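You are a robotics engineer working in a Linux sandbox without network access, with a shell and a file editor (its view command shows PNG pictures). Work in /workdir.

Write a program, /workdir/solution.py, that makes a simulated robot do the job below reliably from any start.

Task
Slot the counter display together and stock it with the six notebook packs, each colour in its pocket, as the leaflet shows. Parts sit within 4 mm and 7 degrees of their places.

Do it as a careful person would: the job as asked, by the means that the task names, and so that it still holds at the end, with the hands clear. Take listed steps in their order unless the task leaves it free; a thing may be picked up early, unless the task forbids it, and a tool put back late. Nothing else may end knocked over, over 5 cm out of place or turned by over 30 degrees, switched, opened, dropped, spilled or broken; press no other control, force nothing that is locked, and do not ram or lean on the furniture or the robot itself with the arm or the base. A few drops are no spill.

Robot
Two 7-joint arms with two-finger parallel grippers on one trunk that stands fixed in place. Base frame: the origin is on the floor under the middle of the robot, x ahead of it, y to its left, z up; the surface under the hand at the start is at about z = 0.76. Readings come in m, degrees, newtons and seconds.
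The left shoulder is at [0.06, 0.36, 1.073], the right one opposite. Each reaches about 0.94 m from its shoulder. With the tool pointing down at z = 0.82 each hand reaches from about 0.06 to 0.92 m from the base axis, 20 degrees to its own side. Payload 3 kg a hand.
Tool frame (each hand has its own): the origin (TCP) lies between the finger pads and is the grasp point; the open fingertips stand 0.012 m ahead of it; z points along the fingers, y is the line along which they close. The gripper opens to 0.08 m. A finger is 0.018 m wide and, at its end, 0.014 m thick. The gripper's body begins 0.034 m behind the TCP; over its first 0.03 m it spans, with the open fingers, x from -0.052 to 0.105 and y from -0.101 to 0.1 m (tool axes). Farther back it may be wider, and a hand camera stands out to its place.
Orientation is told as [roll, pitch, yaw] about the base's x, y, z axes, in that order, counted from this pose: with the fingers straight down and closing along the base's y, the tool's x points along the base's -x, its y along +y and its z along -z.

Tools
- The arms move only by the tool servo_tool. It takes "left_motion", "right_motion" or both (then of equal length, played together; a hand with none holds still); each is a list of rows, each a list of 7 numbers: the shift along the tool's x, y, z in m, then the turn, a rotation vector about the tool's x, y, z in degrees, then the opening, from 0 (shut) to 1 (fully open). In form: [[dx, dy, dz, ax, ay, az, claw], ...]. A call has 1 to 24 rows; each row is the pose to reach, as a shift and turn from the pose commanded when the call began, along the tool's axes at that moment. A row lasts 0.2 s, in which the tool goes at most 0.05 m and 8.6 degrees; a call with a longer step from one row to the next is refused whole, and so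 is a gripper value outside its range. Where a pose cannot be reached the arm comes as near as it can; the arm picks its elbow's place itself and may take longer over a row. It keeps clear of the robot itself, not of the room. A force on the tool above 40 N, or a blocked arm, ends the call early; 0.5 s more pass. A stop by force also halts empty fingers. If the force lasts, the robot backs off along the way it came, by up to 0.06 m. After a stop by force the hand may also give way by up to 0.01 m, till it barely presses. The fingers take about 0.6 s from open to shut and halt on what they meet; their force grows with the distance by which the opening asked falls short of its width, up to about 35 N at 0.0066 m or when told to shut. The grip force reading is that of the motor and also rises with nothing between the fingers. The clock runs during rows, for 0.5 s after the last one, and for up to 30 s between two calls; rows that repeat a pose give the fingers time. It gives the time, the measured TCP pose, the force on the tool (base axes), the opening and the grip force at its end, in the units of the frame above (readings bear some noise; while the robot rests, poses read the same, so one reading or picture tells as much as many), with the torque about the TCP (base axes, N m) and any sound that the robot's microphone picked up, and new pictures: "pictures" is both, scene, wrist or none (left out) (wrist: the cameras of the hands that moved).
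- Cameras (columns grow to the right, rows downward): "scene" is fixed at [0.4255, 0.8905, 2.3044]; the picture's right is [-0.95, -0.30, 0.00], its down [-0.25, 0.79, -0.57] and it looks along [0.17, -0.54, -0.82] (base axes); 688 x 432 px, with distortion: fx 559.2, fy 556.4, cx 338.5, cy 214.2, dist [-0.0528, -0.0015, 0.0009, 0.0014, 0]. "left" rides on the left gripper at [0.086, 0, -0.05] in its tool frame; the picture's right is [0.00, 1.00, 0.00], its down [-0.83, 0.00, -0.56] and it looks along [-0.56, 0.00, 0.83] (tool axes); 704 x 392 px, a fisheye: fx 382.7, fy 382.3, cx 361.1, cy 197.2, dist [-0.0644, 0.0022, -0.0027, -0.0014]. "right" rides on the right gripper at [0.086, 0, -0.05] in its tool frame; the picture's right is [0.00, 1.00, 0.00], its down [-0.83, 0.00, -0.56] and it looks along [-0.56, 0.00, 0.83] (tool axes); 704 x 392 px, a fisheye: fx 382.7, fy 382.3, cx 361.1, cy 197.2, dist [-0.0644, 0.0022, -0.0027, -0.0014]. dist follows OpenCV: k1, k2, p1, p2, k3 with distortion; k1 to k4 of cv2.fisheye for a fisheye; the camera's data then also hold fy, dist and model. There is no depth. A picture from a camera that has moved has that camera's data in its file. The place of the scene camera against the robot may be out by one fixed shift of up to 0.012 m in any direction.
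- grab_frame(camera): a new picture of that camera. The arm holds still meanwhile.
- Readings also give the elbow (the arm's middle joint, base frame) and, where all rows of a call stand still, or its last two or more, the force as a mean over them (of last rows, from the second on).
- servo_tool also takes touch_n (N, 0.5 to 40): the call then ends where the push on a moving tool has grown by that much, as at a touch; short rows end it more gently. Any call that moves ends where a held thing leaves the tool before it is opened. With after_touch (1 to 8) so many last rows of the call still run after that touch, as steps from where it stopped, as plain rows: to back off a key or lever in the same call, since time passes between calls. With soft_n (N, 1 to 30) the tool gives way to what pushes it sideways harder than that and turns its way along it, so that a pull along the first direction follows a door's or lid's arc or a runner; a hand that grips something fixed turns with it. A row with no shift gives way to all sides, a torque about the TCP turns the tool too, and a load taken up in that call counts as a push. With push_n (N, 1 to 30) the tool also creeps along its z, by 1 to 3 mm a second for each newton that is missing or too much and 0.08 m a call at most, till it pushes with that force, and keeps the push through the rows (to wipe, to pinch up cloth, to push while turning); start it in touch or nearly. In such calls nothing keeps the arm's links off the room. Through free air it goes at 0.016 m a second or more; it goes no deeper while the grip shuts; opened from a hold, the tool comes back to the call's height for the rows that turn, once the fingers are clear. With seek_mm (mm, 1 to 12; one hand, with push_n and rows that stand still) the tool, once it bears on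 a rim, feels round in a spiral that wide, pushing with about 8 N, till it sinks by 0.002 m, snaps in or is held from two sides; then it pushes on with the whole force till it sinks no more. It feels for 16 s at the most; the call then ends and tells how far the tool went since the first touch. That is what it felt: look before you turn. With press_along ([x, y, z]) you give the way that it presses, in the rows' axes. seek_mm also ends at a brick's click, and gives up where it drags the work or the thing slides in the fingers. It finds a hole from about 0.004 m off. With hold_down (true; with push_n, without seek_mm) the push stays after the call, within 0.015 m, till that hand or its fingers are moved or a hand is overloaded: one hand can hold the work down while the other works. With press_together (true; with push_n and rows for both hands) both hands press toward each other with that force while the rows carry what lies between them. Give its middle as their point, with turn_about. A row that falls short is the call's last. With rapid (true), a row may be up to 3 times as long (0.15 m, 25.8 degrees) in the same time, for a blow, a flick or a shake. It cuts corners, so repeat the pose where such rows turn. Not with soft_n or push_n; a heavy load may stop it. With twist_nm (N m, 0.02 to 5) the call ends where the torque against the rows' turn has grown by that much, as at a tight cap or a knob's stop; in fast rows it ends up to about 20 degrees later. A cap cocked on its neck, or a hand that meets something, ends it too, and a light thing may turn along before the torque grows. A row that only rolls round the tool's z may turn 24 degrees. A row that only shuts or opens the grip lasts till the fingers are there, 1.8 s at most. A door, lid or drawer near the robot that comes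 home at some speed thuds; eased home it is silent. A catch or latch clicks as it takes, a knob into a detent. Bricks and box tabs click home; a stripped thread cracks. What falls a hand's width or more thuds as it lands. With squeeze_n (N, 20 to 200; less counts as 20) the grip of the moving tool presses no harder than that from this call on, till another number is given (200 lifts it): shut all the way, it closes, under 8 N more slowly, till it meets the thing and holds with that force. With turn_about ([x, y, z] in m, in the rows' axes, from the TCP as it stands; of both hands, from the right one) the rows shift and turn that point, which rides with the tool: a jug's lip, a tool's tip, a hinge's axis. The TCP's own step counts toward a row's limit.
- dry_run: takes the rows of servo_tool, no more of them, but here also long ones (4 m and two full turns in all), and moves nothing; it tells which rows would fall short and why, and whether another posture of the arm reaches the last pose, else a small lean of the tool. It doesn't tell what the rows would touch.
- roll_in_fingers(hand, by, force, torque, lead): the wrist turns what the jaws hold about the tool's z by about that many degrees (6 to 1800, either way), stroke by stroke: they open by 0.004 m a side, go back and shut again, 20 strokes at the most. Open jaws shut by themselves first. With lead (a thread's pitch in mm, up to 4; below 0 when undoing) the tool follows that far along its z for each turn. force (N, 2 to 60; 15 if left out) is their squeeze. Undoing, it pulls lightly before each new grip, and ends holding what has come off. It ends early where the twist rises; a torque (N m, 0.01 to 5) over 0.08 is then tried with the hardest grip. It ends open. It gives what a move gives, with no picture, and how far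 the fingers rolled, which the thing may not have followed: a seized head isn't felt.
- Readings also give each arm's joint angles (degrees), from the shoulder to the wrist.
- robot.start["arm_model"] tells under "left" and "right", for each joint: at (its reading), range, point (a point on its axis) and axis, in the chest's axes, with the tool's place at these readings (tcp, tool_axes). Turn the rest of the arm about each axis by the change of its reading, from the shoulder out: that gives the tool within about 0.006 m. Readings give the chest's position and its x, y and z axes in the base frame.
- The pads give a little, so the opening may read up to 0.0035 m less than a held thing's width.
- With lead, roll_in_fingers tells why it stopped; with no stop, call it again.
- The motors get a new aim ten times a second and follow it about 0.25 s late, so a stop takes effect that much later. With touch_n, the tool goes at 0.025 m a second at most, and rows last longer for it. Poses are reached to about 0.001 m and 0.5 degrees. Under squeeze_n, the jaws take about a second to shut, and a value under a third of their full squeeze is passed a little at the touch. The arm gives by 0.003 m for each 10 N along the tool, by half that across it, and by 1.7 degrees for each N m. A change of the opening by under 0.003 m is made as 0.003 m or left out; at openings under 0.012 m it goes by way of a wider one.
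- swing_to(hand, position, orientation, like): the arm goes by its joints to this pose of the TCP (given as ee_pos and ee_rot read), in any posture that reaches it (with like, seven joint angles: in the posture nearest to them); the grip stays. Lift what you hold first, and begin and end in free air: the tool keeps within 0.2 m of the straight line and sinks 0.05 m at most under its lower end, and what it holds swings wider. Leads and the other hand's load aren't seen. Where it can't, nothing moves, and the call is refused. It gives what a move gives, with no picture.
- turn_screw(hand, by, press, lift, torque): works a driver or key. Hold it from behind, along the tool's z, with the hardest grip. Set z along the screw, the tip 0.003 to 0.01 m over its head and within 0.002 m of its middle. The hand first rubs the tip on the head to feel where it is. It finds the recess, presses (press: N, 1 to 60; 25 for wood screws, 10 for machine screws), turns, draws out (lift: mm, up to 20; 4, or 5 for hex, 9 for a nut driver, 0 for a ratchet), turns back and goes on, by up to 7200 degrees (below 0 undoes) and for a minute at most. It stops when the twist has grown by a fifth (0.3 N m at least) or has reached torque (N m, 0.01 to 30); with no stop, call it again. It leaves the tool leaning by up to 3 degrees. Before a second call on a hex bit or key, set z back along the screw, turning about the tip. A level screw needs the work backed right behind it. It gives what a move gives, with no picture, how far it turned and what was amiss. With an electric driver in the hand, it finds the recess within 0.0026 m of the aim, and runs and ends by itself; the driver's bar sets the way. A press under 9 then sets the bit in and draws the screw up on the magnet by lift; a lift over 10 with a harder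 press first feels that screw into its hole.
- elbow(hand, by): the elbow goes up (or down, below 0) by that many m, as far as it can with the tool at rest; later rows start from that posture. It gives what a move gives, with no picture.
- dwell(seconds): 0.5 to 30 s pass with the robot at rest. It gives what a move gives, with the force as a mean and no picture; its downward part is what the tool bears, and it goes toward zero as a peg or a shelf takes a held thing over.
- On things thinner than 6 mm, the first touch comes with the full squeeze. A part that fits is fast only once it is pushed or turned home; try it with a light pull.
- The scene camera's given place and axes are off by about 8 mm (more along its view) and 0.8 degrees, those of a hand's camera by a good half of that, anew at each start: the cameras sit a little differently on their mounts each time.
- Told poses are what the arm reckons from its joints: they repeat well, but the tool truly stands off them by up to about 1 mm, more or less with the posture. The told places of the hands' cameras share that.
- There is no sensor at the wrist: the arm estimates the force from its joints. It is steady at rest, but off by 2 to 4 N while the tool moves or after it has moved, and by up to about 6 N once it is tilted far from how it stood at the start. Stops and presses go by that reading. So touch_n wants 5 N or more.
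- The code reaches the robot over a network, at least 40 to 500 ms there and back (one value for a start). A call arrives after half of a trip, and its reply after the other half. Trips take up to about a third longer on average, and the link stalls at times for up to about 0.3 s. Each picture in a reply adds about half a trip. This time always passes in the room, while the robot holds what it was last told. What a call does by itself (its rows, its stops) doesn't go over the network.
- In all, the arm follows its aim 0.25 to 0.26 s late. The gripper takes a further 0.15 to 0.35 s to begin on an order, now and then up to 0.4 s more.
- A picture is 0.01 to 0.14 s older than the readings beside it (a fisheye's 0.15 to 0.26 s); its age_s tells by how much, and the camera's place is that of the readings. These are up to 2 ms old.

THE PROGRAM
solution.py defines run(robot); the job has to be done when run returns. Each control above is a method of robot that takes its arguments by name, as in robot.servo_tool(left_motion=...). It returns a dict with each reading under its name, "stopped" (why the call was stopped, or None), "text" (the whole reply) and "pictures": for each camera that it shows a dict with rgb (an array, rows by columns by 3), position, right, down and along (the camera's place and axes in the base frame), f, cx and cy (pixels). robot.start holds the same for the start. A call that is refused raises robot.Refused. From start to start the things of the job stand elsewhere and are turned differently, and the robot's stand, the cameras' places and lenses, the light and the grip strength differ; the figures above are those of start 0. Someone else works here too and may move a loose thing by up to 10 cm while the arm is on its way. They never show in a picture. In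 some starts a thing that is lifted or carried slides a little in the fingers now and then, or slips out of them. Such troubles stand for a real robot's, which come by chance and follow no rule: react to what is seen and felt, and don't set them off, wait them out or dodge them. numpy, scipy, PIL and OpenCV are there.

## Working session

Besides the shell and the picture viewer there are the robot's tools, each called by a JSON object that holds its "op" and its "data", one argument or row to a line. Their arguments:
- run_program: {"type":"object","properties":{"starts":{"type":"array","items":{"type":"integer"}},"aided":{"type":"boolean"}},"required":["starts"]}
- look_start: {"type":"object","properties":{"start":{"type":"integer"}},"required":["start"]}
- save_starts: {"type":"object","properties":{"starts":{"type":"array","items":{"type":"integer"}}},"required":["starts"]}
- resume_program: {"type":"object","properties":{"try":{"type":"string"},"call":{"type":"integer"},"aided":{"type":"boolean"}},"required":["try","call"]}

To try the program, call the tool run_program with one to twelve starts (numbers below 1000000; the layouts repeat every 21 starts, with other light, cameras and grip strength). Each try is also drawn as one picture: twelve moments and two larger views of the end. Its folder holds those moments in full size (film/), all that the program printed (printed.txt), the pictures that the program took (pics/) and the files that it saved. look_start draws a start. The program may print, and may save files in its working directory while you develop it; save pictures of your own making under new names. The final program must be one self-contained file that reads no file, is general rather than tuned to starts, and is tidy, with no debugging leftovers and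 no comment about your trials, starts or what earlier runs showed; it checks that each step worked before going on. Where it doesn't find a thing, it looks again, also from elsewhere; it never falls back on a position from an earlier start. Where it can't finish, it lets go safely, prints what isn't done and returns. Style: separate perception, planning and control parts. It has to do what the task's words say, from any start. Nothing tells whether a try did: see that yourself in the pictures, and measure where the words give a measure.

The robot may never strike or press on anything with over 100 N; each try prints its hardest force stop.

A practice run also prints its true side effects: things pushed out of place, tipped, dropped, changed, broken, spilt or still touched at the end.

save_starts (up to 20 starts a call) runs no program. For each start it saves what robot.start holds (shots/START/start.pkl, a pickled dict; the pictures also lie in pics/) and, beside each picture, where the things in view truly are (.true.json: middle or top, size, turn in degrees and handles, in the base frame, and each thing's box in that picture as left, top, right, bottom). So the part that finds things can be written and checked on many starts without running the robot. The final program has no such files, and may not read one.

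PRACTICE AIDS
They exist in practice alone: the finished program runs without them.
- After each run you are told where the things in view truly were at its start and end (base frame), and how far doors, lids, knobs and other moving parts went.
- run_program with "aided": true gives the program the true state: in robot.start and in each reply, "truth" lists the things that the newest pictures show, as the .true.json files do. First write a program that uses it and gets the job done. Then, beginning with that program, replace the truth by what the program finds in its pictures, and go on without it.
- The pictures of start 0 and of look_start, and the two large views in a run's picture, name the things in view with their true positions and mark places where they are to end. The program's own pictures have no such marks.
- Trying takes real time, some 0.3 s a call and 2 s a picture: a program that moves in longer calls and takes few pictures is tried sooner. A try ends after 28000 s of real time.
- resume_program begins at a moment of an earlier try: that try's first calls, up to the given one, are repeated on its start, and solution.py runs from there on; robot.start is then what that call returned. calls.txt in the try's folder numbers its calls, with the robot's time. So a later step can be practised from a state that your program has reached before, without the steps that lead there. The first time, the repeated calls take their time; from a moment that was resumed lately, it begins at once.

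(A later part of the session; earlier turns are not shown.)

```bash
cd /workdir; cat src/b_perception.py
```

```text
# ======================================================================================
# PERCEPTION
# ======================================================================================

WORK_AREA = ((0.33, 1.08), (-0.68, 0.68))

# How a thing on the table is first spotted: a colour, the heights at which it shows, its blur,
# where on the thing it is, the thing's possible turns, and how far off the spot may be.
ANY_TURN, HALF_TURN, FACING = range(0, 360, 30), range(0, 180, 30), range(-150, -29, 30)
CLUES = {
    "plinth": ("wood", [0.026], 0.045, (0, 0), ANY_TURN, 0.045),
    "board rack": ("navy", [0.09, 0.12], 0.025, (0, 0.06), FACING, 0.06),
    "pack rack": ("cover", [0.1, 0.13], 0.05, (0, 0), FACING, 0.07),
    "post stand": ("wood", [0.15, 0.18, 0.21, 0.24], 0.004, (0.04, 0), ANY_TURN, 0.025),
    "low riser": ("wood", [0.025], 0.012, (0, 0), HALF_TURN, 0.03),
    "tall riser": ("wood", [0.045], 0.012, (0, 0), HALF_TURN, 0.03),
}


def spread_out(image, blur):
    size = 2 * int(blur) + 1
    return cv2.GaussianBlur(cv2.dilate(image, np.ones((size, size))), (0, 0), blur * 0.7)


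def direction_bins(normals):
    """Which of a view's edge maps goes with each direction across an edge."""
    return np.rint(np.arctan2(normals[..., 1], normals[..., 0]) * (View.BINS / np.pi)).astype(np.int32) % View.BINS


class View:
    """One picture of a hand's fisheye camera, with that camera's place."""

    BINS = 8

    def __init__(self, picture, hand, mount, tools, openings):
        self.hand, self.rgb = hand, np.asarray(picture["rgb"])
        axes = np.array([picture["right"], picture["down"], picture["along"]], float).T
        self.told = np.eye(4)
        self.told[:3, :3] = Rotation.from_matrix(axes).as_matrix()
        self.told[:3, 3] = picture["position"]
        self.pose = self.told @ mount
        self.focus = np.array([picture["f"], picture.get("fy", picture["f"])], np.float32)
        self.centre = np.array([picture["cx"], picture["cy"]], np.float32)
        self.dist = [float(k) for k in picture["dist"][:4]]
        self.limit = np.array(self.rgb.shape[1::-1]) - 1
        self.hands = [body for h in HANDS for body in hand_bodies(tools[h], openings[h])
                      if h != hand or body.kind == "fingers"]
        self.image = np.sqrt(cv2.GaussianBlur(self.rgb.astype(np.float32), (0, 0), 0.7) + 12) * 20
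        self.maps = {}

    def project(self, points):
        return self.project_local(apply(inverse(self.pose), points))

    def project_local(self, local):
        radius = np.hypot(local[..., 0], local[..., 1]) + 1e-9
        angle = np.minimum(np.arctan2(radius, local[..., 2]), 1.4)
        a, (k1, k2, k3, k4) = angle * angle, self.dist
        scale = angle * (1 + a * (k1 + a * (k2 + a * (k3 + a * k4)))) / radius
        return local[..., :2] * scale[..., None] * self.focus + self.centre

    def shows(self, pixels, border=5):
        inside = np.all((pixels >= border) & (pixels <= self.limit - border), axis=-1)
        return inside & (np.linalg.norm(pixels - self.centre, axis=-1) < 0.97 * self.focus[0])

    def read(self, image, pixels, *layer):
        """The image's values at the nearest pixels. Maps of bytes stand for values from 0 to 1."""
        at = np.clip(pixels + 0.5, 0, self.limit).astype(np.int32)
        values = image[(*layer, at[..., 1], at[..., 0])]
        return values * np.float32(1 / 255) if image.dtype == np.uint8 else values

    def chroma(self):
        if "chroma" not in self.maps:
            smooth = cv2.GaussianBlur(self.rgb.astype(np.float32), (0, 0), 1.0) + 2
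            sample = smooth[::6, ::6].reshape(-1, 3)
            tint = np.abs(sample / sample.mean(1, keepdims=True) - 1).max(1)
            grey = sample[(tint < 0.13) & (sample[:, 1] > 70)]
            white = np.median(grey, 0) if len(grey) > 100 else np.array([175.0, 180.0, 172.0])
            red, green, blue = cv2.split(smooth / white.astype(np.float32))
            total = red + green + blue
            self.maps["chroma"] = ((red - green) / total, (blue - green) / total, total / 3)
        return self.maps["chroma"]

    def colour_map(self, colour, blur=0.0):
        """How much each pixel has that colour, from 0 to 1."""
        if (colour, blur) not in self.maps:
            if blur:
                result = cv2.GaussianBlur(self.colour_map(colour), (0, 0), blur)
            else:
                a, b, light = self.chroma()
                if colour == "cover":
                    result = np.max([self.colour_map(c) for row in POCKETS for c in row], axis=0)
                else:
                    a0, b0 = COLOURS[colour]
                    width = 0.045 + 0.2 * np.hypot(a0, b0)
                    result = 1 / (1 + (((a - a0) ** 2 + (b - b0) ** 2) / np.float32(width ** 2)) ** 3)
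                    floor = {"white": 0.3, "wood": 0.12}.get(colour, 0.04)
                    result = (255 * result * np.clip(light / floor - 0.5, 0, 1)).astype(np.uint8)
                result[[0, -1]], result[:, [0, -1]] = 0, 0
            self.maps[colour, blur] = result
        return self.maps[colour, blur]

    def edge_maps(self, blur=0.0):
        """For each direction across an edge, how much of such an edge each pixel shows."""
        if ("edges", blur) not in self.maps:
            if blur:
                result = [spread_out(layer, blur) for layer in self.edge_maps()]
            else:
                gx, gy = (cv2.Sobel(self.image, cv2.CV_32F, *d, scale=0.125) for d in ((1, 0), (0, 1)))
                xx, xy, yy = (cv2.GaussianBlur((p * q).sum(2), (0, 0), 0.7)
                              for p, q in ((gx, gx), (gx, gy), (gy, gy)))
                result = []
                for angle in np.arange(self.BINS) * 2 * np.pi / self.BINS:
                    across = (xx - yy) * np.float32(np.cos(angle)) + xy * np.float32(2 * np.sin(angle))
                    across = np.sqrt(np.maximum(across - 0.4 * (xx + yy), 0))
                    result.append((255 * across / (across + 5)).astype(np.uint8))
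            result = np.array(result)
            result[:, [0, -1]], result[:, :, [0, -1]] = 0, 0
            self.maps["edges", blur] = result
        return self.maps["edges", blur]


def free_share(eye, points, body, margin):
    """How much of the way from the eye to each point is free of the body, grown by the margin."""
    to_local = inverse(body.pose)
    start = apply(to_local, eye)
    ray = apply(to_local, points) - start
    ray = 1 / np.where(np.abs(ray) < 1e-9, 1e-9, ray)

    def entry(lows, highs, rays):
        one, two = (lows - margin - start) * rays[:, None], (highs + margin - start) * rays[:, None]
        enter, leave = np.minimum(one, two).max(2), np.maximum(one, two).min(2)
        return np.where((enter < leave) & (enter < 1) & (leave > 0), enter, 1).min(1)

    lows, highs = body.shape.lows, body.shape.highs
    shares = entry(lows.min(0)[None], highs.max(0)[None], ray)
    crossing = shares < 1
    if len(lows) > 1 and crossing.any():
        shares[crossing] = entry(lows, highs, ray[crossing])
    return shares


def hidden(eye, points, body, margin):
    return free_share(eye, points, body, margin) < 1


def in_sight(view, points, others, own=None):
    keep = view.shows(view.project(points))
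    for body in [*view.hands, *others]:
        if keep.any():
            margin = -0.0003 if body is own else 0.002 if body in view.hands else 0.0007
            keep[keep] = ~hidden(view.pose[:3, 3], points[keep], body, margin)
    return keep


class Outline:
    """The points on a body's edges that a view should show."""

    def __init__(self, view, body, scene, most=400):
        self.view, self.body = view, body
        edges = body.shape.edges
        eye = apply(inverse(body.pose), view.pose[:3, 3])
        facing = np.einsum("nkj,nj->nk", edges[:, (2, 4)], eye - edges[:, 0]) > 0
        edges, facing = edges[facing.any(1)], facing[facing.any(1)]
        keep = in_sight(view, apply(body.pose, edges[:, 0]), {*scene, body}, body)
        edges, facing = edges[keep], facing[keep]
        pixels, along, *across = (view.project(apply(body.pose, edges[:, 0] + offset)) for offset in
                                  (0, edges[:, 1] * 1e-3, edges[:, 3] * 0.1, edges[:, 5] * 0.1))
        normals = unit(along - pixels)[:, ::-1] * (1, -1)
        breadth = np.stack([((p - pixels) * normals).sum(1) * 10 for p in across], 1)
        rim = ~facing.all(1)
        inward = np.where(facing[:, 0], breadth[:, 0], breadth[:, 1])
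        normals[inward > 0] *= -1
        keep = (rim | (np.abs(breadth).min(1) > 3.5)) & (np.linalg.norm(along - pixels, axis=1) > 0.25)
        keep = np.flatnonzero(keep)
        if len(keep) > most:
            keep = keep[np.linspace(0, len(keep) - 1, most).astype(int)]
        self.local, self.directions = edges[keep, 0], edges[keep, 1]
        self.normals, self.rim = normals[keep], rim[keep]

    def __len__(self):
        return len(self.local)

    @property
    def points(self):
        return apply(self.body.pose, self.local)

    def match(self, reach):
        """Looks across the edge for it: the pixels found, and how clear each is."""
        view, normals = self.view, self.normals
        pixels = view.project(self.points)
        offsets = np.arange(-reach - 1, reach + 1.01, 0.5)
        line = pixels[:, None] + offsets[:, None] * normals[:, None]
        profile = 0
        for side in (-1.5, 0, 1.5):
            at = (line + side * normals[:, None, ::-1] * (1, -1)).astype(np.float32)
            profile = profile + cv2.remap(view.image, at[..., 0], at[..., 1], cv2.INTER_CUBIC,
                                          borderMode=cv2.BORDER_REPLICATE) / 3
        slope = np.linalg.norm(profile[:, 2:] - profile[:, :-2], axis=2)
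        before, at, after = slope[:, :-2], slope[:, 1:-1], slope[:, 2:]
        offsets, line = offsets[2:-2], line[:, 2:-2]
        merit = np.where((at >= before) & (at > after), at / (at + 10), 0)
        merit = merit * np.exp(-(offsets / reach) ** 2)
        if self.body.colour != "white":
            colour, out = view.colour_map(self.body.colour), 2 * normals[:, None]
            contrast = view.read(colour, line - out) - view.read(colour, line + out)
            merit = merit * np.where(self.rim[:, None], 1 + 0.8 * contrast, 1)
        pick = np.arange(len(self)), merit.argmax(1)
        bend = np.minimum(before[pick] - 2 * at[pick] + after[pick], -1e-6)
        offset = offsets[pick[1]] + np.clip(0.25 * (before[pick] - after[pick]) / bend, -0.5, 0.5)
        clear = np.where(merit[pick] > 0, np.clip((at[pick] - 2.5) / 7, 0, 1), 0)
        return pixels + offset[:, None] * normals, clear

    def edginess(self, pixels, blur=0.0):
        """How much of an edge that runs the expected way the picture shows at those pixels."""
        return self.view.read(self.view.edge_maps(blur), pixels, direction_bins(self.normals))

    def borne_out(self):
        found, _ = self.match(2.5)
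        miss = np.linalg.norm(found - self.view.project(self.points), axis=1)
        return (miss < 1.3) & (self.edginess(found) > 0.25)


def outlines(views, bodies, scene, most=400):
    found = (Outline(view, body, scene, most) for view in views for body in bodies)
    return [outline for outline in found if len(outline)]


def support(views, bodies, scene):
    """The share of the expected edge points that the pictures bear out."""
    good = total = 0
    for outline in outlines(views, bodies, scene):
        good, total = good + outline.borne_out().sum(), total + len(outline)
    return good / (total + 5)


def search(views, bodies, scene, frame, spans, budget=4000, finest=1.5):
    """Moves the bodies as one, within +-spans along and about the frame's axes, to where
    edges and colours fit best. Returns the score of that fit."""
    lines = outlines(views, bodies, scene, max(30, 240 // len(bodies)))
    if sum(map(len, lines)) < 10:
        return 0.0
    spans, to_frame = np.asarray(spans, float), inverse(frame)
    axes = np.flatnonzero(spans)

    def pixels_of(line, steps):
        to_camera = (inverse(line.view.pose) @ frame @ step_pose(steps) @ to_frame).astype(np.float32)
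        local = line.points.astype(np.float32) @ to_camera[:, :3, :3].transpose(0, 2, 1)
        return line.view.project_local(local + to_camera[:, None, :3, 3])

    def score(steps, grain):
        total, blur = np.zeros(len(steps)), grain / 2 if grain > 2 else 0.0
        for line in lines:
            view, pixels = line.view, pixels_of(line, steps)
            total += line.edginess(pixels, blur).sum(1)
            if line.body.colour != "white" or line.body.kind == "pack":
                name = "cover" if line.body.kind == "pack" else line.body.colour
                colour, out = view.colour_map(name, blur), max(2, 0.7 * grain) * line.normals[line.rim]
                inside = view.read(colour, pixels[:, line.rim] - out)
                outside = view.read(colour, pixels[:, line.rim] + out)
                total += (inside - 0.7 * outside).sum(1) * (0.3 if name == "cover" else 0.8)
        return total / (sum(map(len, lines)) + 15)

    probe = np.vstack([np.zeros(6), np.diag(spans * 0.01)[axes]])
    moved = np.concatenate([((p[1:] - p[0]) * line.normals).sum(2) for line in lines
                            for p in [pixels_of(line, probe)]], axis=1)
    range_px = np.percentile(np.abs(moved), 85, axis=1) * 100
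    grain = finest
    while np.prod(2 * np.ceil(range_px / grain) + 1) > budget:
        grain *= 2
    counts = np.maximum(np.ceil(range_px / grain), 1).astype(int)
    stride = spans[axes] / counts

    def grid(ranges):
        steps = np.zeros((int(np.prod([len(r) for r in ranges])), 6))
        steps[:, axes] = np.array(list(itertools.product(*ranges))) * stride
        return steps

    steps = grid([range(-n, n + 1) for n in counts])
    while True:
        scores = score(steps, grain)
        best = np.argsort(-scores)[:24]
        if grain <= finest:
            break
        grain, stride = grain / 2, stride / 2
        steps = (steps[best, None] + grid([(-1, 0, 1)] * len(axes))).reshape(-1, 6)
        steps = np.unique(steps.round(7), axis=0)
    move_bodies(bodies, frame @ step_pose(steps[best[0]]) @ to_frame)
    return float(scores[best[0]])


class Freedom:
    """Six unknowns of a fit: bodies move together in a frame, or views each in their own.
    The spread says how far along and about each axis they are expected to move."""

    def __init__(self, members, spread, frame=None):
        self.members, self.frame, self.moved = list(members), frame, np.zeros(6)
        self.spread = np.maximum(np.asarray(spread, float), [1e-6] * 3 + [1e-4] * 3)

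    def slopes(self, line, points, gradient):
        """How the points' distances across their edges change with the six unknowns."""
        if line.body in self.members:
            frame, sign = self.frame, 1
        elif line.view in self.members:
            frame, sign = line.view.pose, -1
        else:
            return np.zeros((len(points), 6))
        turning = np.cross(points - frame[:3, 3], gradient) * np.pi / 180
        return sign * np.hstack([gradient @ frame[:3, :3], turning @ frame[:3, :3]])

    def move(self, step):
        self.moved += step
        if self.frame is None:
            for view in self.members:
                view.pose = view.pose @ step_pose(step)
        else:
            move_bodies(self.members, self.frame @ step_pose(step) @ inverse(self.frame))
            self.frame = rigid(self.frame @ step_pose(step))


def refine(views, bodies, scene, freedoms, reaches=(4, 2.5, 2)):
    """Robust least squares on the distances between expected and seen edges.
    Returns the spread that is left in each freedom's unknowns."""
    spread = np.concatenate([freedom.spread for freedom in freedoms])
    normal = np.eye(len(spread))
    for reach in reaches:
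        lines = outlines(views, bodies, scene)
        matches = [line.match(reach) for line in lines]
        for _ in range(3):
            normal = np.eye(len(spread))
            pull = -np.concatenate([freedom.moved for freedom in freedoms]) / spread
            for line, (found, clear) in zip(lines, matches):
                points = line.points
                pixels = line.view.project(points + np.vstack([np.zeros(3), np.eye(3) * 1e-5])[:, None])
                gradient = ((pixels[1:] - pixels[0]) * line.normals).sum(2).T * 1e5
                miss = ((found - pixels[0]) * line.normals).sum(1)
                slopes = np.hstack([f.slopes(line, points, gradient) for f in freedoms]) * spread
                weight = clear / (1 + (miss / (0.3 * reach)) ** 2)
                normal += slopes.T @ (slopes * weight[:, None])
                pull += slopes.T @ (weight * miss)
            step = np.linalg.solve(normal, pull) * spread
            for freedom, part in zip(freedoms, step.reshape(-1, 6)):
                freedom.move(part)
    return (np.sqrt(np.diag(np.linalg.inv(normal))) * spread).reshape(-1, 6)


def fit_near(views, part, beside, scene, frame, spans, freedoms):
    """Refines a part, with the bodies beside it, from where it should be and from the best place
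    within the spans. The second has to fit clearly better. Returns the support of the chosen fit."""
    movable = [part, *beside, *views]
    start, fits = [thing.pose for thing in movable], []
    for searching in (False, True):
        for thing, place in zip(movable, start):
            thing.pose = place
        if searching:
            search(views, [part], scene, frame, spans, budget=2500)
        refine(views, [part, *beside], scene, freedoms())
        fits.append((support(views, [part], scene) + 0.06 * (not searching), [thing.pose for thing in movable]))
    fit, places = max(fits, key=lambda result: result[0])
    for thing, place in zip(movable, places):
        thing.pose = place
    return fit


def on_table(bodies, shift=0.02, turn=10.0):
    """The freedom of bodies that stand on the table with the first of them."""
    return Freedom(bodies, [shift, shift, 0, 0, 0, turn], pose(bodies[0].middle))


def unsteady(views, shift=0.0005, turn=0.1):
    """The freedoms of cameras that truly stand a little off their told places."""
    return [Freedom([view], [shift] * 3 + [turn] * 3) for view in views]


def colour_peaks(views, colour, heights, blur, scene, most):
    """Places on the table over which the views show that colour at those heights."""
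    cell = 0.005
    x, y = np.meshgrid(np.arange(*WORK_AREA[0], cell), np.arange(*WORK_AREA[1], cell), indexing="ij")
    total, count = np.zeros(x.size), np.zeros(x.size)
    for view, height in itertools.product(views, heights):
        points = np.stack([x.ravel(), y.ravel(), np.full(x.size, TABLE_Z + height)], -1)
        seen = in_sight(view, points, [])
        shown = seen * view.read(view.colour_map(colour), view.project(points))
        lit = np.flatnonzero(shown > 0.1)
        beyond = view.pose[:3, 3] + 1.5 * unit(points[lit] - view.pose[:3, 3])
        for body in scene:
            explained = lit[hidden(view.pose[:3, 3], beyond, body, 0.004)]
            seen[explained], shown[explained] = False, 0
        total, count = total + shown, count + seen
    level = total / np.maximum(count, 0.5 + len(heights) / 2)
    level = cv2.GaussianBlur(level.reshape(x.shape), (0, 0), blur / cell)
    peaks = []
    while len(peaks) < most and level.max() > 0.12:
        at = np.unravel_index(level.argmax(), level.shape)
        peaks.append(np.array([x[at], y[at], TABLE_Z]))
        level[np.hypot(x - x[at], y - y[at]) < 0.02 + 2 * blur] = 0
    return peaks


def hunt(views, bodies, scene, starts, shift, turn):
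    """Tries the first body, with the others on it, near each start pose and leaves it at the best."""
    def search_from(start, spans, **options):
        place_bodies(bodies, start)
        return search(views, bodies, [*scene, *bodies], start, spans, **options), bodies[0].pose

    found = [search_from(start, [shift, shift, 0, 0, 0, turn], budget=600, finest=5.0) for start in starts]
    found.sort(key=lambda result: -result[0])
    found = [search_from(start, [0.01, 0.01, 0, 0, 0, 5], budget=600) for _, start in found[:5]]
    if not found:
        return 0.0
    score, best = max(found, key=lambda result: result[0])
    place_bodies(bodies, best)
    refine(views, bodies, [*scene, *bodies], [on_table(bodies), *unsteady(views, 0.001, 0.2)])
    return score


def find(views, bodies, scene):
    """Looks for a thing that stands on the table, with what it holds, by its colour and then by
    its edges. Tells how well it fits."""
    colour, heights, blur, offset, yaws, shift = CLUES[bodies[0].kind]
    peaks = colour_peaks(views, colour, heights, blur, scene, 3)
    starts = [pose(peak, yaw) @ pose(-np.array([*offset, 0])) for peak in peaks for yaw in yaws]
    return hunt(views, bodies, scene, starts, shift, 15)


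def find_loose(views, kinds, scene):
    """The best fitting loose thing of one of these kinds that is not yet part of the scene."""
    found = [(find(views, [body], scene), body) for body in (Body(kind, np.eye(4)) for kind in sorted(kinds))]
    found = [(score, body) for score, body in found if support(views, [body], scene) > 0.55]
    return max(found, key=lambda result: result[0])[1] if found else None


def pack_colours(views, packs, scene):
    """The colour of each pack's front cover; each colour is given once."""
    names = [name for row in POCKETS for name in row]
    cover = np.array([[x, -0.0152, z] for x in np.linspace(-0.03, 0.035, 9) for z in np.linspace(0.05, 0.138, 12)])
    misfit = np.ones((len(packs), len(names)))
    for row, pack in enumerate(packs):
        points, tints = apply(pack.pose, cover), []
        for view in views:
            pixels = view.project(points[in_sight(view, points, scene, pack)])
            tints.extend(np.transpose([view.read(channel, pixels) for channel in view.chroma()[:2]]))
        if tints:
            misfit[row] = np.linalg.norm(np.median(tints, 0) - [COLOURS[name] for name in names], axis=1)
    _, columns = linear_sum_assignment(misfit ** 2)
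    return [names[column] for column in columns]
```

```bash
cd /workdir; cat src/bb_search.py src/bc_table.py
```

```text
# ---- A part that has fallen may lie in any pose. Straight edges that the known things do not
# explain are matched between views, and the part's own edges are laid along them.

FALLEN_FIT = 0.62


class Sketch:
    """The unexplained straight edges of a view, as a pinhole camera in its place would draw them."""

    FOCUS, SIZE, COARSE = 380.0, np.array([920, 480]), 4

    def __init__(self, view, scene, colours):
        self.pose, self.eye = view.pose, view.pose[:3, 3]
        rays = self.rays(np.moveaxis(np.mgrid[:self.SIZE[0], :self.SIZE[1]], 0, -1).swapaxes(0, 1))
        pixels = view.project_local(rays).astype(np.float32)
        image, colour = (cv2.remap(source, pixels[..., 0], pixels[..., 1], cv2.INTER_LINEAR, borderMode=cv2.BORDER_REPLICATE)
                         for source in (view.image, np.max([view.colour_map(name) for name in colours], axis=0)))
        self.colour = cv2.dilate(colour, np.ones((7, 7)))
        coarse = np.s_[self.COARSE // 2::self.COARSE, self.COARSE // 2::self.COARSE]
        self.depth = self.depth_of(rays[coarse], [*scene, TABLE], 0.0)
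        self.depth[~view.shows(pixels[coarse]) | (self.depth_of(rays[coarse], view.hands, 0.003) < 1)] = 0
        self.depth = np.where(self.depth > 0, cv2.dilate(self.depth, np.ones((3, 3))), 0)
        self.depth[[0, -1]], self.depth[:, [0, -1]] = 0, 0
        known = self.draw(np.concatenate([np.zeros((0, 2, 2)), *(
            self.strokes(outline) for outline in outlines([view], scene, scene, 2000))]), 0.9)
        known = np.array([cv2.dilate(layer, np.ones((5, 5))) for layer in known])
        segments = self.detect(image)
        points = segments[:, :1] + np.linspace(0.05, 0.95, 10)[:, None] * np.diff(segments, axis=1)
        fresh = ~self.look_up(known, points, self.bins_of(segments)[:, None]).astype(bool) & (self.depth_at(points) > 0)
        self.segments = segments[fresh.mean(1) > 0.35]
        edges = np.array([spread_out(layer, 2.5) for layer in self.draw(self.segments, 0.75)])
        self.edges = np.array([cv2.subtract(layer, cv2.subtract(cv2.blur(layer, (41, 41)), 45)) for layer in edges])

    def rays(self, pixels):
        flat = (pixels - self.SIZE / 2) / self.FOCUS
        return np.concatenate([flat, np.ones_like(flat[..., :1])], -1).astype(np.float32)

    def pixels(self, local):
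        return local[..., :2] * (np.float32(self.FOCUS) / np.maximum(local[..., 2:], 0.01)) + np.float32(self.SIZE / 2)

    def depth_of(self, rays, bodies, margin):
        ends = apply(self.pose, rays.reshape(-1, 3))
        shares = np.min([free_share(self.eye, ends, body, margin) for body in bodies], axis=0)
        return shares.reshape(rays.shape[:2]).astype(np.float32)

    def look_up(self, image, pixels, *layer):
        at = np.clip(pixels + 0.5, 0, np.array(image.shape[:-3:-1], np.float32) - 1).astype(np.int32)
        return image[(*layer, at[..., 1], at[..., 0])]

    def depth_at(self, pixels):
        return self.look_up(self.depth, pixels / self.COARSE - 0.5)

    def strokes(self, outline):
        """An outline's points as short segments."""
        half = outline.directions @ outline.body.pose[:3, :3].T * Shape.SPACING / 2
        return self.pixels(apply(inverse(self.pose), np.stack([outline.points - half, outline.points + half], 1)))

    @staticmethod
    def bins_of(segments):
        return direction_bins((segments[:, 1] - segments[:, 0])[:, ::-1] * (1, -1))

    def draw(self, segments, spread):
        """Edge maps that show the segments, each in the layers near to its direction."""
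        along = segments[:, 1] - segments[:, 0]
        turns = np.arctan2(-along[:, 0], along[:, 1]) * View.BINS / np.pi
        layers = np.zeros((View.BINS, *self.SIZE[::-1]), np.uint8)
        for index, layer in enumerate(layers):
            chosen = segments[np.abs(wrap(turns - index, View.BINS)) < spread]
            cv2.polylines(layer, list(np.rint(chosen).astype(np.int32)), False, 255)
        return layers

    @staticmethod
    def detect(image):
        """The straight edges of brightness and of colour, the longest first."""
        red, green, blue = cv2.split(image)
        detector = cv2.createLineSegmentDetector(cv2.LSD_REFINE_STD, 0.8, 0.6, 0.8)
        found = [detector.detect(np.clip(channel, 0, 255).astype(np.uint8))[0]
                 for channel in ((red + green + blue) / 3 - 70, 128 + (red - blue) / 2, 128 + (red - green) / 2)]
        segments = np.concatenate([np.zeros((0, 1, 4)), *(part for part in found if part is not None)]).reshape(-1, 2, 2)
        lengths = np.linalg.norm(segments[:, 1] - segments[:, 0], axis=1)
        return segments[np.argsort(-lengths)[:np.sum(lengths > 11)]]

    def evidence(self, local, directions):
        """For points on edges, in the camera's frame: how well each is drawn, and whether it is in sight."""
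        pixels = self.pixels(local)
        normals = local[..., (1, 2)] * directions[..., (2, 0)] - local[..., (2, 0)] * directions[..., (1, 2)]
        drawn = self.look_up(self.edges, pixels, direction_bins(normals)) * np.float32(1 / 255)
        return drawn, (local[..., 2] > 0.05) & (local[..., 2] < self.depth_at(pixels) + 0.006)

    def score(self, edges, poses):
        """For each pose of a shape, how well its edge points are drawn, less the wrong colour beside them."""
        to_camera = (inverse(self.pose) @ poses).astype(np.float32)
        turns, shifts, edges = to_camera[:, :3, :3], to_camera[:, None, :3, 3], edges.astype(np.float32)
        eyes = -(shifts @ turns)[:, 0]
        first, second = (eyes @ edges[:, k].T > (edges[:, k] * edges[:, 0]).sum(1) for k in (2, 4))
        turns = turns.transpose(0, 2, 1)
        drawn, seen = self.evidence(edges[:, 0] @ turns + shifts, edges[:, 1] @ turns)
        inside = edges[:, 0] + edges[:, 3] * np.minimum(0.5, 0.01 / np.linalg.norm(edges[:, 3], axis=1))[:, None]
        wrong = 1 - self.look_up(self.colour, self.pixels(inside @ turns + shifts)) * np.float32(1 / 255)
        return (seen * ((first | second) * (drawn - 0.25) - 0.6 * first * wrong)).mean(1)


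def edges_in_space(sketches, near, most):
    """The straight edges that several sketches agree on, each as its two ends, the clearest first."""
    planes = []
    for sketch in sketches:
        rays = sketch.rays(sketch.segments[:250]) @ sketch.pose[:3, :3].T
        planes.append((sketch.eye, rays, unit(np.cross(rays[:, 0], rays[:, 1]))))
    lines = []
    for (eye_a, rays_a, normals_a), (eye_b, rays_b, normals_b) in itertools.combinations(planes, 2):
        a, b = np.nonzero(np.abs(normals_a @ normals_b.T) < np.cos(np.radians(8)))
        ends = [eye + rays * ((normals @ (other - eye))[:, None, None] / (rays @ normals[..., None] + 1e-12))
                for eye, other, rays, normals in ((eye_a, eye_b, rays_a[a], normals_b[b]),
                                                  (eye_b, eye_a, rays_b[b], normals_a[a]))]
        along = unit(np.cross(normals_a[a], normals_b[b]))
        spans = np.sort([(end @ along[..., None])[..., 0] for end in ends], axis=2)
        shared = np.stack([spans[..., 0].max(0), spans[..., 1].min(0)], 1)
        ends = ends[0][:, :1] + (shared - (ends[0][:, 0] * along).sum(1, keepdims=True))[..., None] * along[:, None]
        length = shared[:, 1] - shared[:, 0]
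        inside = (np.linalg.norm((ends - near)[..., :2], axis=2) < 0.4) & (np.abs(ends[..., 2] - TABLE_Z - 0.165) < 0.17)
        lines.append(ends[inside.all(1) & (length > 0.015) & (length > 0.25 * np.ptp(spans, axis=(0, 2)))])
    lines = np.concatenate(lines)
    points = lines[:, :1] + np.linspace(0.05, 0.95, 8)[:, None] * np.diff(lines, axis=1)
    votes = 0
    for sketch in sketches:
        drawn, seen = sketch.evidence(apply(inverse(sketch.pose), points), np.diff(lines, axis=1) @ sketch.pose[:3, :3])
        votes = votes + ((drawn - 0.25) * seen).mean(1)
    lines = lines[np.argsort(-np.maximum(votes - 0.8, 0) * np.sqrt(np.linalg.norm(lines[:, 1] - lines[:, 0], axis=1)))]
    return distinct_lines(lines, most)


def distinct_lines(lines, most):
    """The first of the lines, leaving out those that run along an earlier one."""
    chosen = []
    while len(lines) and len(chosen) < most:
        chosen.append(lines[0])
        off = np.linalg.norm(np.cross(lines - lines[0, 0], unit(lines[0, 1] - lines[0, 0])), axis=2)
        lines = lines[off.max(1) > 0.0045]
    return chosen


def line_frame(line):
    """A frame in the middle of a line, with its x along it; and the line's length."""
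    start, end = line
    frame = pose((start + end) / 2)
    frame[:3, :3] = Rotation.align_vectors([unit(end - start)], [EX])[0].as_matrix()
    return frame, np.linalg.norm(end - start)


def poses_along(shape, line):
    """The poses in which one of the shape's long edges runs along the line, clear of the table."""
    frame, length = line_frame(line)
    own = np.array(sorted(shape.lines, key=lambda ends: -np.linalg.norm(ends[1] - ends[0])))
    corners, poses = np.c_[shape.corners, np.ones(len(shape.corners))], [np.zeros((0, 4, 4))]
    for edge, own_length in map(line_frame, distinct_lines(own, 8)):
        if own_length > max(length - 0.03, 0.04):
            radius = np.linalg.norm(apply(inverse(edge), shape.corners)[:, 1:], axis=1).max()
            slack = abs(own_length - length) / 2 + 0.004
            slides, rolls = np.meshgrid(np.linspace(-slack, slack, int(slack / 0.004) + 2),
                                        np.linspace(0, 360, int(radius / 0.0013) + 4, endpoint=False))
            steps = step_pose(np.c_[slides.ravel(), np.zeros((slides.size, 2)), rolls.ravel(), np.zeros((slides.size, 2))])
            poses += [frame @ steps @ pose(yaw=yaw) @ inverse(edge) for yaw in (0, 180)]
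    poses = np.concatenate(poses)
    return poses[(poses[:, 2] @ corners.T).min(1) > TABLE_Z - 0.006]


def distinct_poses(shape, poses, scores, most):
    """The best poses, leaving out those that are close to a better one."""
    poses, chosen = poses[np.argsort(-scores)], []
    corners = np.c_[shape.corners, np.ones(len(shape.corners))].T
    while len(poses) and len(chosen) < most:
        chosen.append(poses[0])
        poses = poses[np.abs((poses - poses[0]) @ corners).max((1, 2)) > 0.008]
    return chosen


def likely_poses(sketches, shape, near, most):
    """The poses of the shape that the sketches bear out best."""
    def scores(poses, points):
        edges = shape.edges[np.linspace(0, len(shape.edges) - 1, points).astype(int)]
        return np.concatenate([sum(sketch.score(edges, poses[i:i + 2000]) for sketch in sketches)
                               for i in range(0, len(poses), 2000)])

    def polish(place):
        middle, sway = pose(shape.middle), np.r_[[0.003] * 3, np.degrees(0.006 / np.hypot(*shape.size[[[1, 2, 0], [2, 0, 1]]]))]
        for scale in (1.5, 1, 0.7, 0.4):
            steps = np.vstack([np.zeros(6), scale * sway * random.normal(size=(100, 6)) * (random.random((100, 6)) < 0.5)])
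            poses = place @ middle @ step_pose(steps) @ inverse(middle)
            place = poses[scores(poses, 90).argmax()]
        return place

    random, found = np.random.default_rng(0), []
    for line in edges_in_space(sketches, near, 16):
        poses = poses_along(shape, line)
        if len(poses):
            best = poses[np.argsort(-scores(poses, 28))[:150]]
            found += distinct_poses(shape, best, scores(best, 120), 2)
    for count in (12, most):
        if found:
            poses = np.array([place @ turn for place in found for turn in half_turns(shape)])
            found = [polish(place) for place in distinct_poses(shape, poses, scores(poses, 150), 2 * count)]
            found = distinct_poses(shape, np.array(found), scores(np.array(found), 200), count)
    return found


def colours_of(part):
    if part.kind == "pack":
        return "white", part.name.split()[0]
    return (part.colour, "red") if part.kind in PRINTED else (part.colour,)


def print_shown(views, part, scene):
    """How much redder the part is where its front bears red words than on the rest of its faces."""
    levels = []
    for view in views:
        front = apply(inverse(part.pose), view.pose[:3, 3])[1] < 0
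        face = [[x, (-1 if front else 1) * 0.0021, z * part.shape.size[2]]
                for x in np.linspace(-0.1, 0.1, 40) for z in np.linspace(0.4, 0.65, 6)]
        points = apply(part.pose, face)
        seen = in_sight(view, points, scene, part)
        words = front & (np.array(face)[seen, 0] > PRINTED[part.kind])
        levels.extend(np.where(words, 1, -1) * view.read(view.colour_map("red"), view.project(points[seen])))
    return np.sum(levels) / (len(levels) + 20)


def right_way_round(views, part, scene, last):
    """Of the poses in which the part has the same outline, the one that its print and its last
    pose speak for. A riser has no top or front of its own."""
    place, merits = part.pose, []
    options = [place @ turn for turn in same_outline(part.shape)]
    for part.pose in options:
        along = 2 if part.kind == "post" else 0
        merit = part.pose[:3, along] @ last[:3, along] + (4 if "riser" in part.kind else 0.1) * part.pose[2, 2]
        merits.append(merit + (30 * print_shown(views, part, scene) if part.kind in PRINTED else 0))
    return options[int(np.argmax(merits))]


def find_fallen(views, part, scene, near):
    """Looks for a part in any pose, near that point or in one of its homes. Tells whether it was found."""
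    sketches, fits, last = [Sketch(view, scene, colours_of(part)) for view in views], [], part.pose
    middle, body = pose(part.shape.middle), [Body(part.kind, np.eye(4))]
    for part.pose in [*part.homes, *likely_poses(sketches, part.shape, near, 8)]:
        refine(views, [part], scene, [Freedom([part], [0.004] * 3 + [4] * 3, part.pose @ middle)], (5, 3, 2))
        drawn = sum(sketch.score(part.shape.edges, part.pose[None])[0] for sketch in sketches) / len(views)
        room, fit = clearance(body, part.pose, [*scene, TABLE])[0], support(views, [part], scene)
        fits.append((fit + drawn - 50 * max(0, abs(room) - 0.0025), part.pose))
    merit, part.pose = max(fits, key=lambda result: result[0], default=(0, last))
    part.pose = right_way_round(views, part, scene, last) if merit >= FALLEN_FIT else last
    return merit >= FALLEN_FIT


# ---- What the pictures have shown so far

GOOD_FIT = 0.5


def fit_leaning(views, rack, scene):
    """Fits a rack by its own edges, and then how each of its parts leans in it."""
    base, found = rack[0], rack[0].pose
    search(views, [base], scene, pose(base.middle), [0.006, 0.006, 0, 0, 0, 1], budget=1000)
    refine(views, [base], scene, [on_table([base])], (2.5, 2))
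    move_bodies(rack[1:], base.pose @ inverse(found))
    for part in rack[1:]:
        upright, fits = pose(part.pose[:3, 3], yaw_of(part.pose)), []
        leaning = [upright @ pose(roll=share * MOST_LEAN[base.kind]) for share in (0, -0.5, 0.5, -1, 1)]
        for part.pose in (part.pose, *leaning):
            refine(views, [part], scene, [Freedom([part], [0.0005, 0.0002, 0, 0.5, 0, 0.2], part.pose)], (4, 2))
            fits.append((support(views, [part], scene) + 0.04 * (not fits), part.pose))
        part.pose = max(fits, key=lambda fit: fit[0])[1]


class Table:
    """What stands where. A group is a thing on the table, followed by the parts that it holds."""

    def __init__(self):
        self.mounts = {hand: np.eye(4) for hand in HANDS}
        self.slack = 0.002              # how far off the cameras' places may be, even with the mounts
        self.display = loaded("plinth")
        self.racks = [loaded("board rack", BOARD_RACK), loaded("pack rack", PACK_RACK),
                      loaded("post stand", POST_STAND)]
        self.loose, self.lost = [], []

    @property
    def groups(self):
        return [self.display, *self.racks, *self.loose]

    @property
    def racked(self):
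        return [body for rack in self.racks for body in rack]

    def scene(self, without=()):
        return [body for group in self.groups for body in group if body not in without]

    def group_of(self, body):
        return next(group for group in self.groups if body in group)

    def remove(self, body):
        self.group_of(body).remove(body)
        self.loose = [group for group in self.loose if group]

    def lose(self, part):
        if part in self.scene():
            self.remove(part)
        if part not in self.lost:
            self.lost.append(part)

    def read(self, views):
        """Finds the whole kit. Returns the name of something that it could not find, if any."""
        scene = []
        for group in [self.display, *self.racks]:
            find(views, group, scene)
            scene += group
            if support(views, group, scene) < 0.7 * GOOD_FIT:
                return group[0].kind
        self.loose = []
        self.calibrate(views, self.groups)
        wanted = ["low riser", "tall riser"] * 2
        while wanted:
            riser = find_loose(views, set(wanted), self.scene())
            if riser is None:
                return wanted[0]
            wanted.remove(riser.kind)
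            self.loose.append([riser])
        self.calibrate(views, self.groups)
        packs = self.racks[1][1:]
        for pack, colour in zip(packs, pack_colours(views, packs, self.scene())):
            pack.name = f"{colour} pack"
        return None

    def calibrate(self, views, groups):
        """Finds how each camera truly sits on its hand, from its views of things of known shape.
        Tells how well they fit."""
        bodies, mounts = [body for group in groups for body in group], {}
        for hand in HANDS:
            mounts[hand] = Freedom([view for view in views if view.hand == hand], [0.003, 0.003, 0.008] + [0.4] * 3)
            mounts[hand].moved = pose_step(self.mounts[hand])
        for view in views:
            view.pose = view.told @ self.mounts[view.hand]
        refine(views, bodies, self.scene(), [*mounts.values(), *map(on_table, groups), *unsteady(views)],
               (18, 13, 9, 6, 4, 2.5, 2))
        self.mounts = {hand: step_pose(freedom.moved) for hand, freedom in mounts.items()}
        return support(views, bodies, self.scene())

    def confirm(self, views, group, span=0.012, held=()):
        """Looks for a group near where it was. Tells whether it is there."""
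        flat, scene, before = laid_flat(group[0]), [*self.scene(), *held], [body.pose for body in group]
        if flat is not None:
            place_bodies(group, flat)
        search(views, group, scene, pose(group[0].middle), [span, span, 0, 0, 0, 300 * span], budget=1500)
        freedom = on_table(group) if flat is not None else Freedom(group, [0.003, 0.003, 0.001, 1, 1, 3], pose(group[0].middle))
        refine(views, group, scene, [freedom, *unsteady(views, self.slack, 200 * self.slack)])
        if group[0].kind in MOST_LEAN:
            fit_leaning(views, group, scene)
        if support(views, group, scene) >= GOOD_FIT:
            return True
        for body, place in zip(group, before):
            body.pose = place
        return False

    def find_again(self, views, group):
        """Looks far and wide for a rack or the display, when it is no longer where it was."""
        before, others = group[0].pose, self.scene(without=group)
        starts = [before @ pose((x, y, 0), yaw) for x, y, yaw in
                  itertools.product((-0.08, 0, 0.08), (-0.08, 0, 0.08), (-30, 0, 30))]
        for look in (lambda: hunt(views, group, others, starts, 0.04, 15), lambda: find(views, group, others)):
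            look()
            if support(views, group, self.scene()) >= GOOD_FIT:
                return True
            place_bodies(group, before)
        return False

    def find_lost(self, views, part, near):
        """Looks for a lost part in any pose, once the things round it are made sure of."""
        for group in self.groups:
            if np.linalg.norm((group[0].middle - near)[:2]) < 0.3:
                self.confirm(views, group, 0.006)
        if not find_fallen(views, part, self.scene(), near):
            return False
        part.snags = []
        self.lost.remove(part)
        self.loose.append([part])
        return True

    def measure_part(self, views, part, spread, spans):
        """Fits one part on its own, beside the group that it stands in."""
        fit = fit_near(views, part, [], self.scene(), part.pose, spans, lambda: [Freedom([part], spread, part.pose)])
        return fit >= 0.8 * GOOD_FIT

    def measure_racked(self, views, part):
        return self.measure_part(views, part, [0.001, 0.0007, 0, 0.5, 0, 0.5], (0.004, 0, 0, 0, 0, 0))

    def measure_fitted(self, views, part):
        return self.measure_part(views, part, [0.002, 0.001, 0.0005, 1, 0.5, 0.5], (0.003, 0.002, 0, 0, 0, 0))

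    def measure_held(self, views, part, tool):
        """Fits a held part and the display at once; the first view is that of the holding hand.
        A post shows too little of its ends to tell how high it is held."""
        frame, ends = pose(tool[:3, 3]), part.kind != "post"
        frame[:3, :3] = Rotation.align_vectors([tool[:3, 1], EZ], [EY, EZ], [100, 1])[0].as_matrix()
        fit = fit_near(views, part, self.display, [*self.scene(), part], frame,
                       [0.012 * ends, 0, 0.028 * ends, 0, 12, 0],
                       lambda: [Freedom([part], [0.001 + 0.002 * ends, 0.0004, 0.003 * ends, 0.1, 3, 0.1], frame),
                                Freedom(self.display, [0.002, 0.002, 0.001, 0.15, 0.15, 0.5], self.display[0].pose),
                                *unsteady(views[1:], 0.001, 0.3)])
        return fit >= 0.8 * GOOD_FIT

    def measure_offered(self, views, part, tool):
        """Fits a part that one hand offers to the other; it may have slid between the pads."""
        fit = fit_near(views, part, [], [*self.scene(), part], tool, [0.015, 0, 0.02, 0, 12, 0],
                       lambda: [Freedom([part], [0.003, 0.001, 0.003, 1, 3, 1], tool), *unsteady(views[1:], 0.001, 0.3)])
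        return fit >= 0.8 * GOOD_FIT

    def sits(self, part, place):
        """Whether the part is in that place on the plinth."""
        middle = pose(part.shape.middle)
        gaps = (gap_between(self.display[0].pose @ place @ turn @ middle, part.pose @ middle) for turn in turns_of(part))
        return any(distance < 0.006 and angle < 6 for distance, angle in gaps)
```

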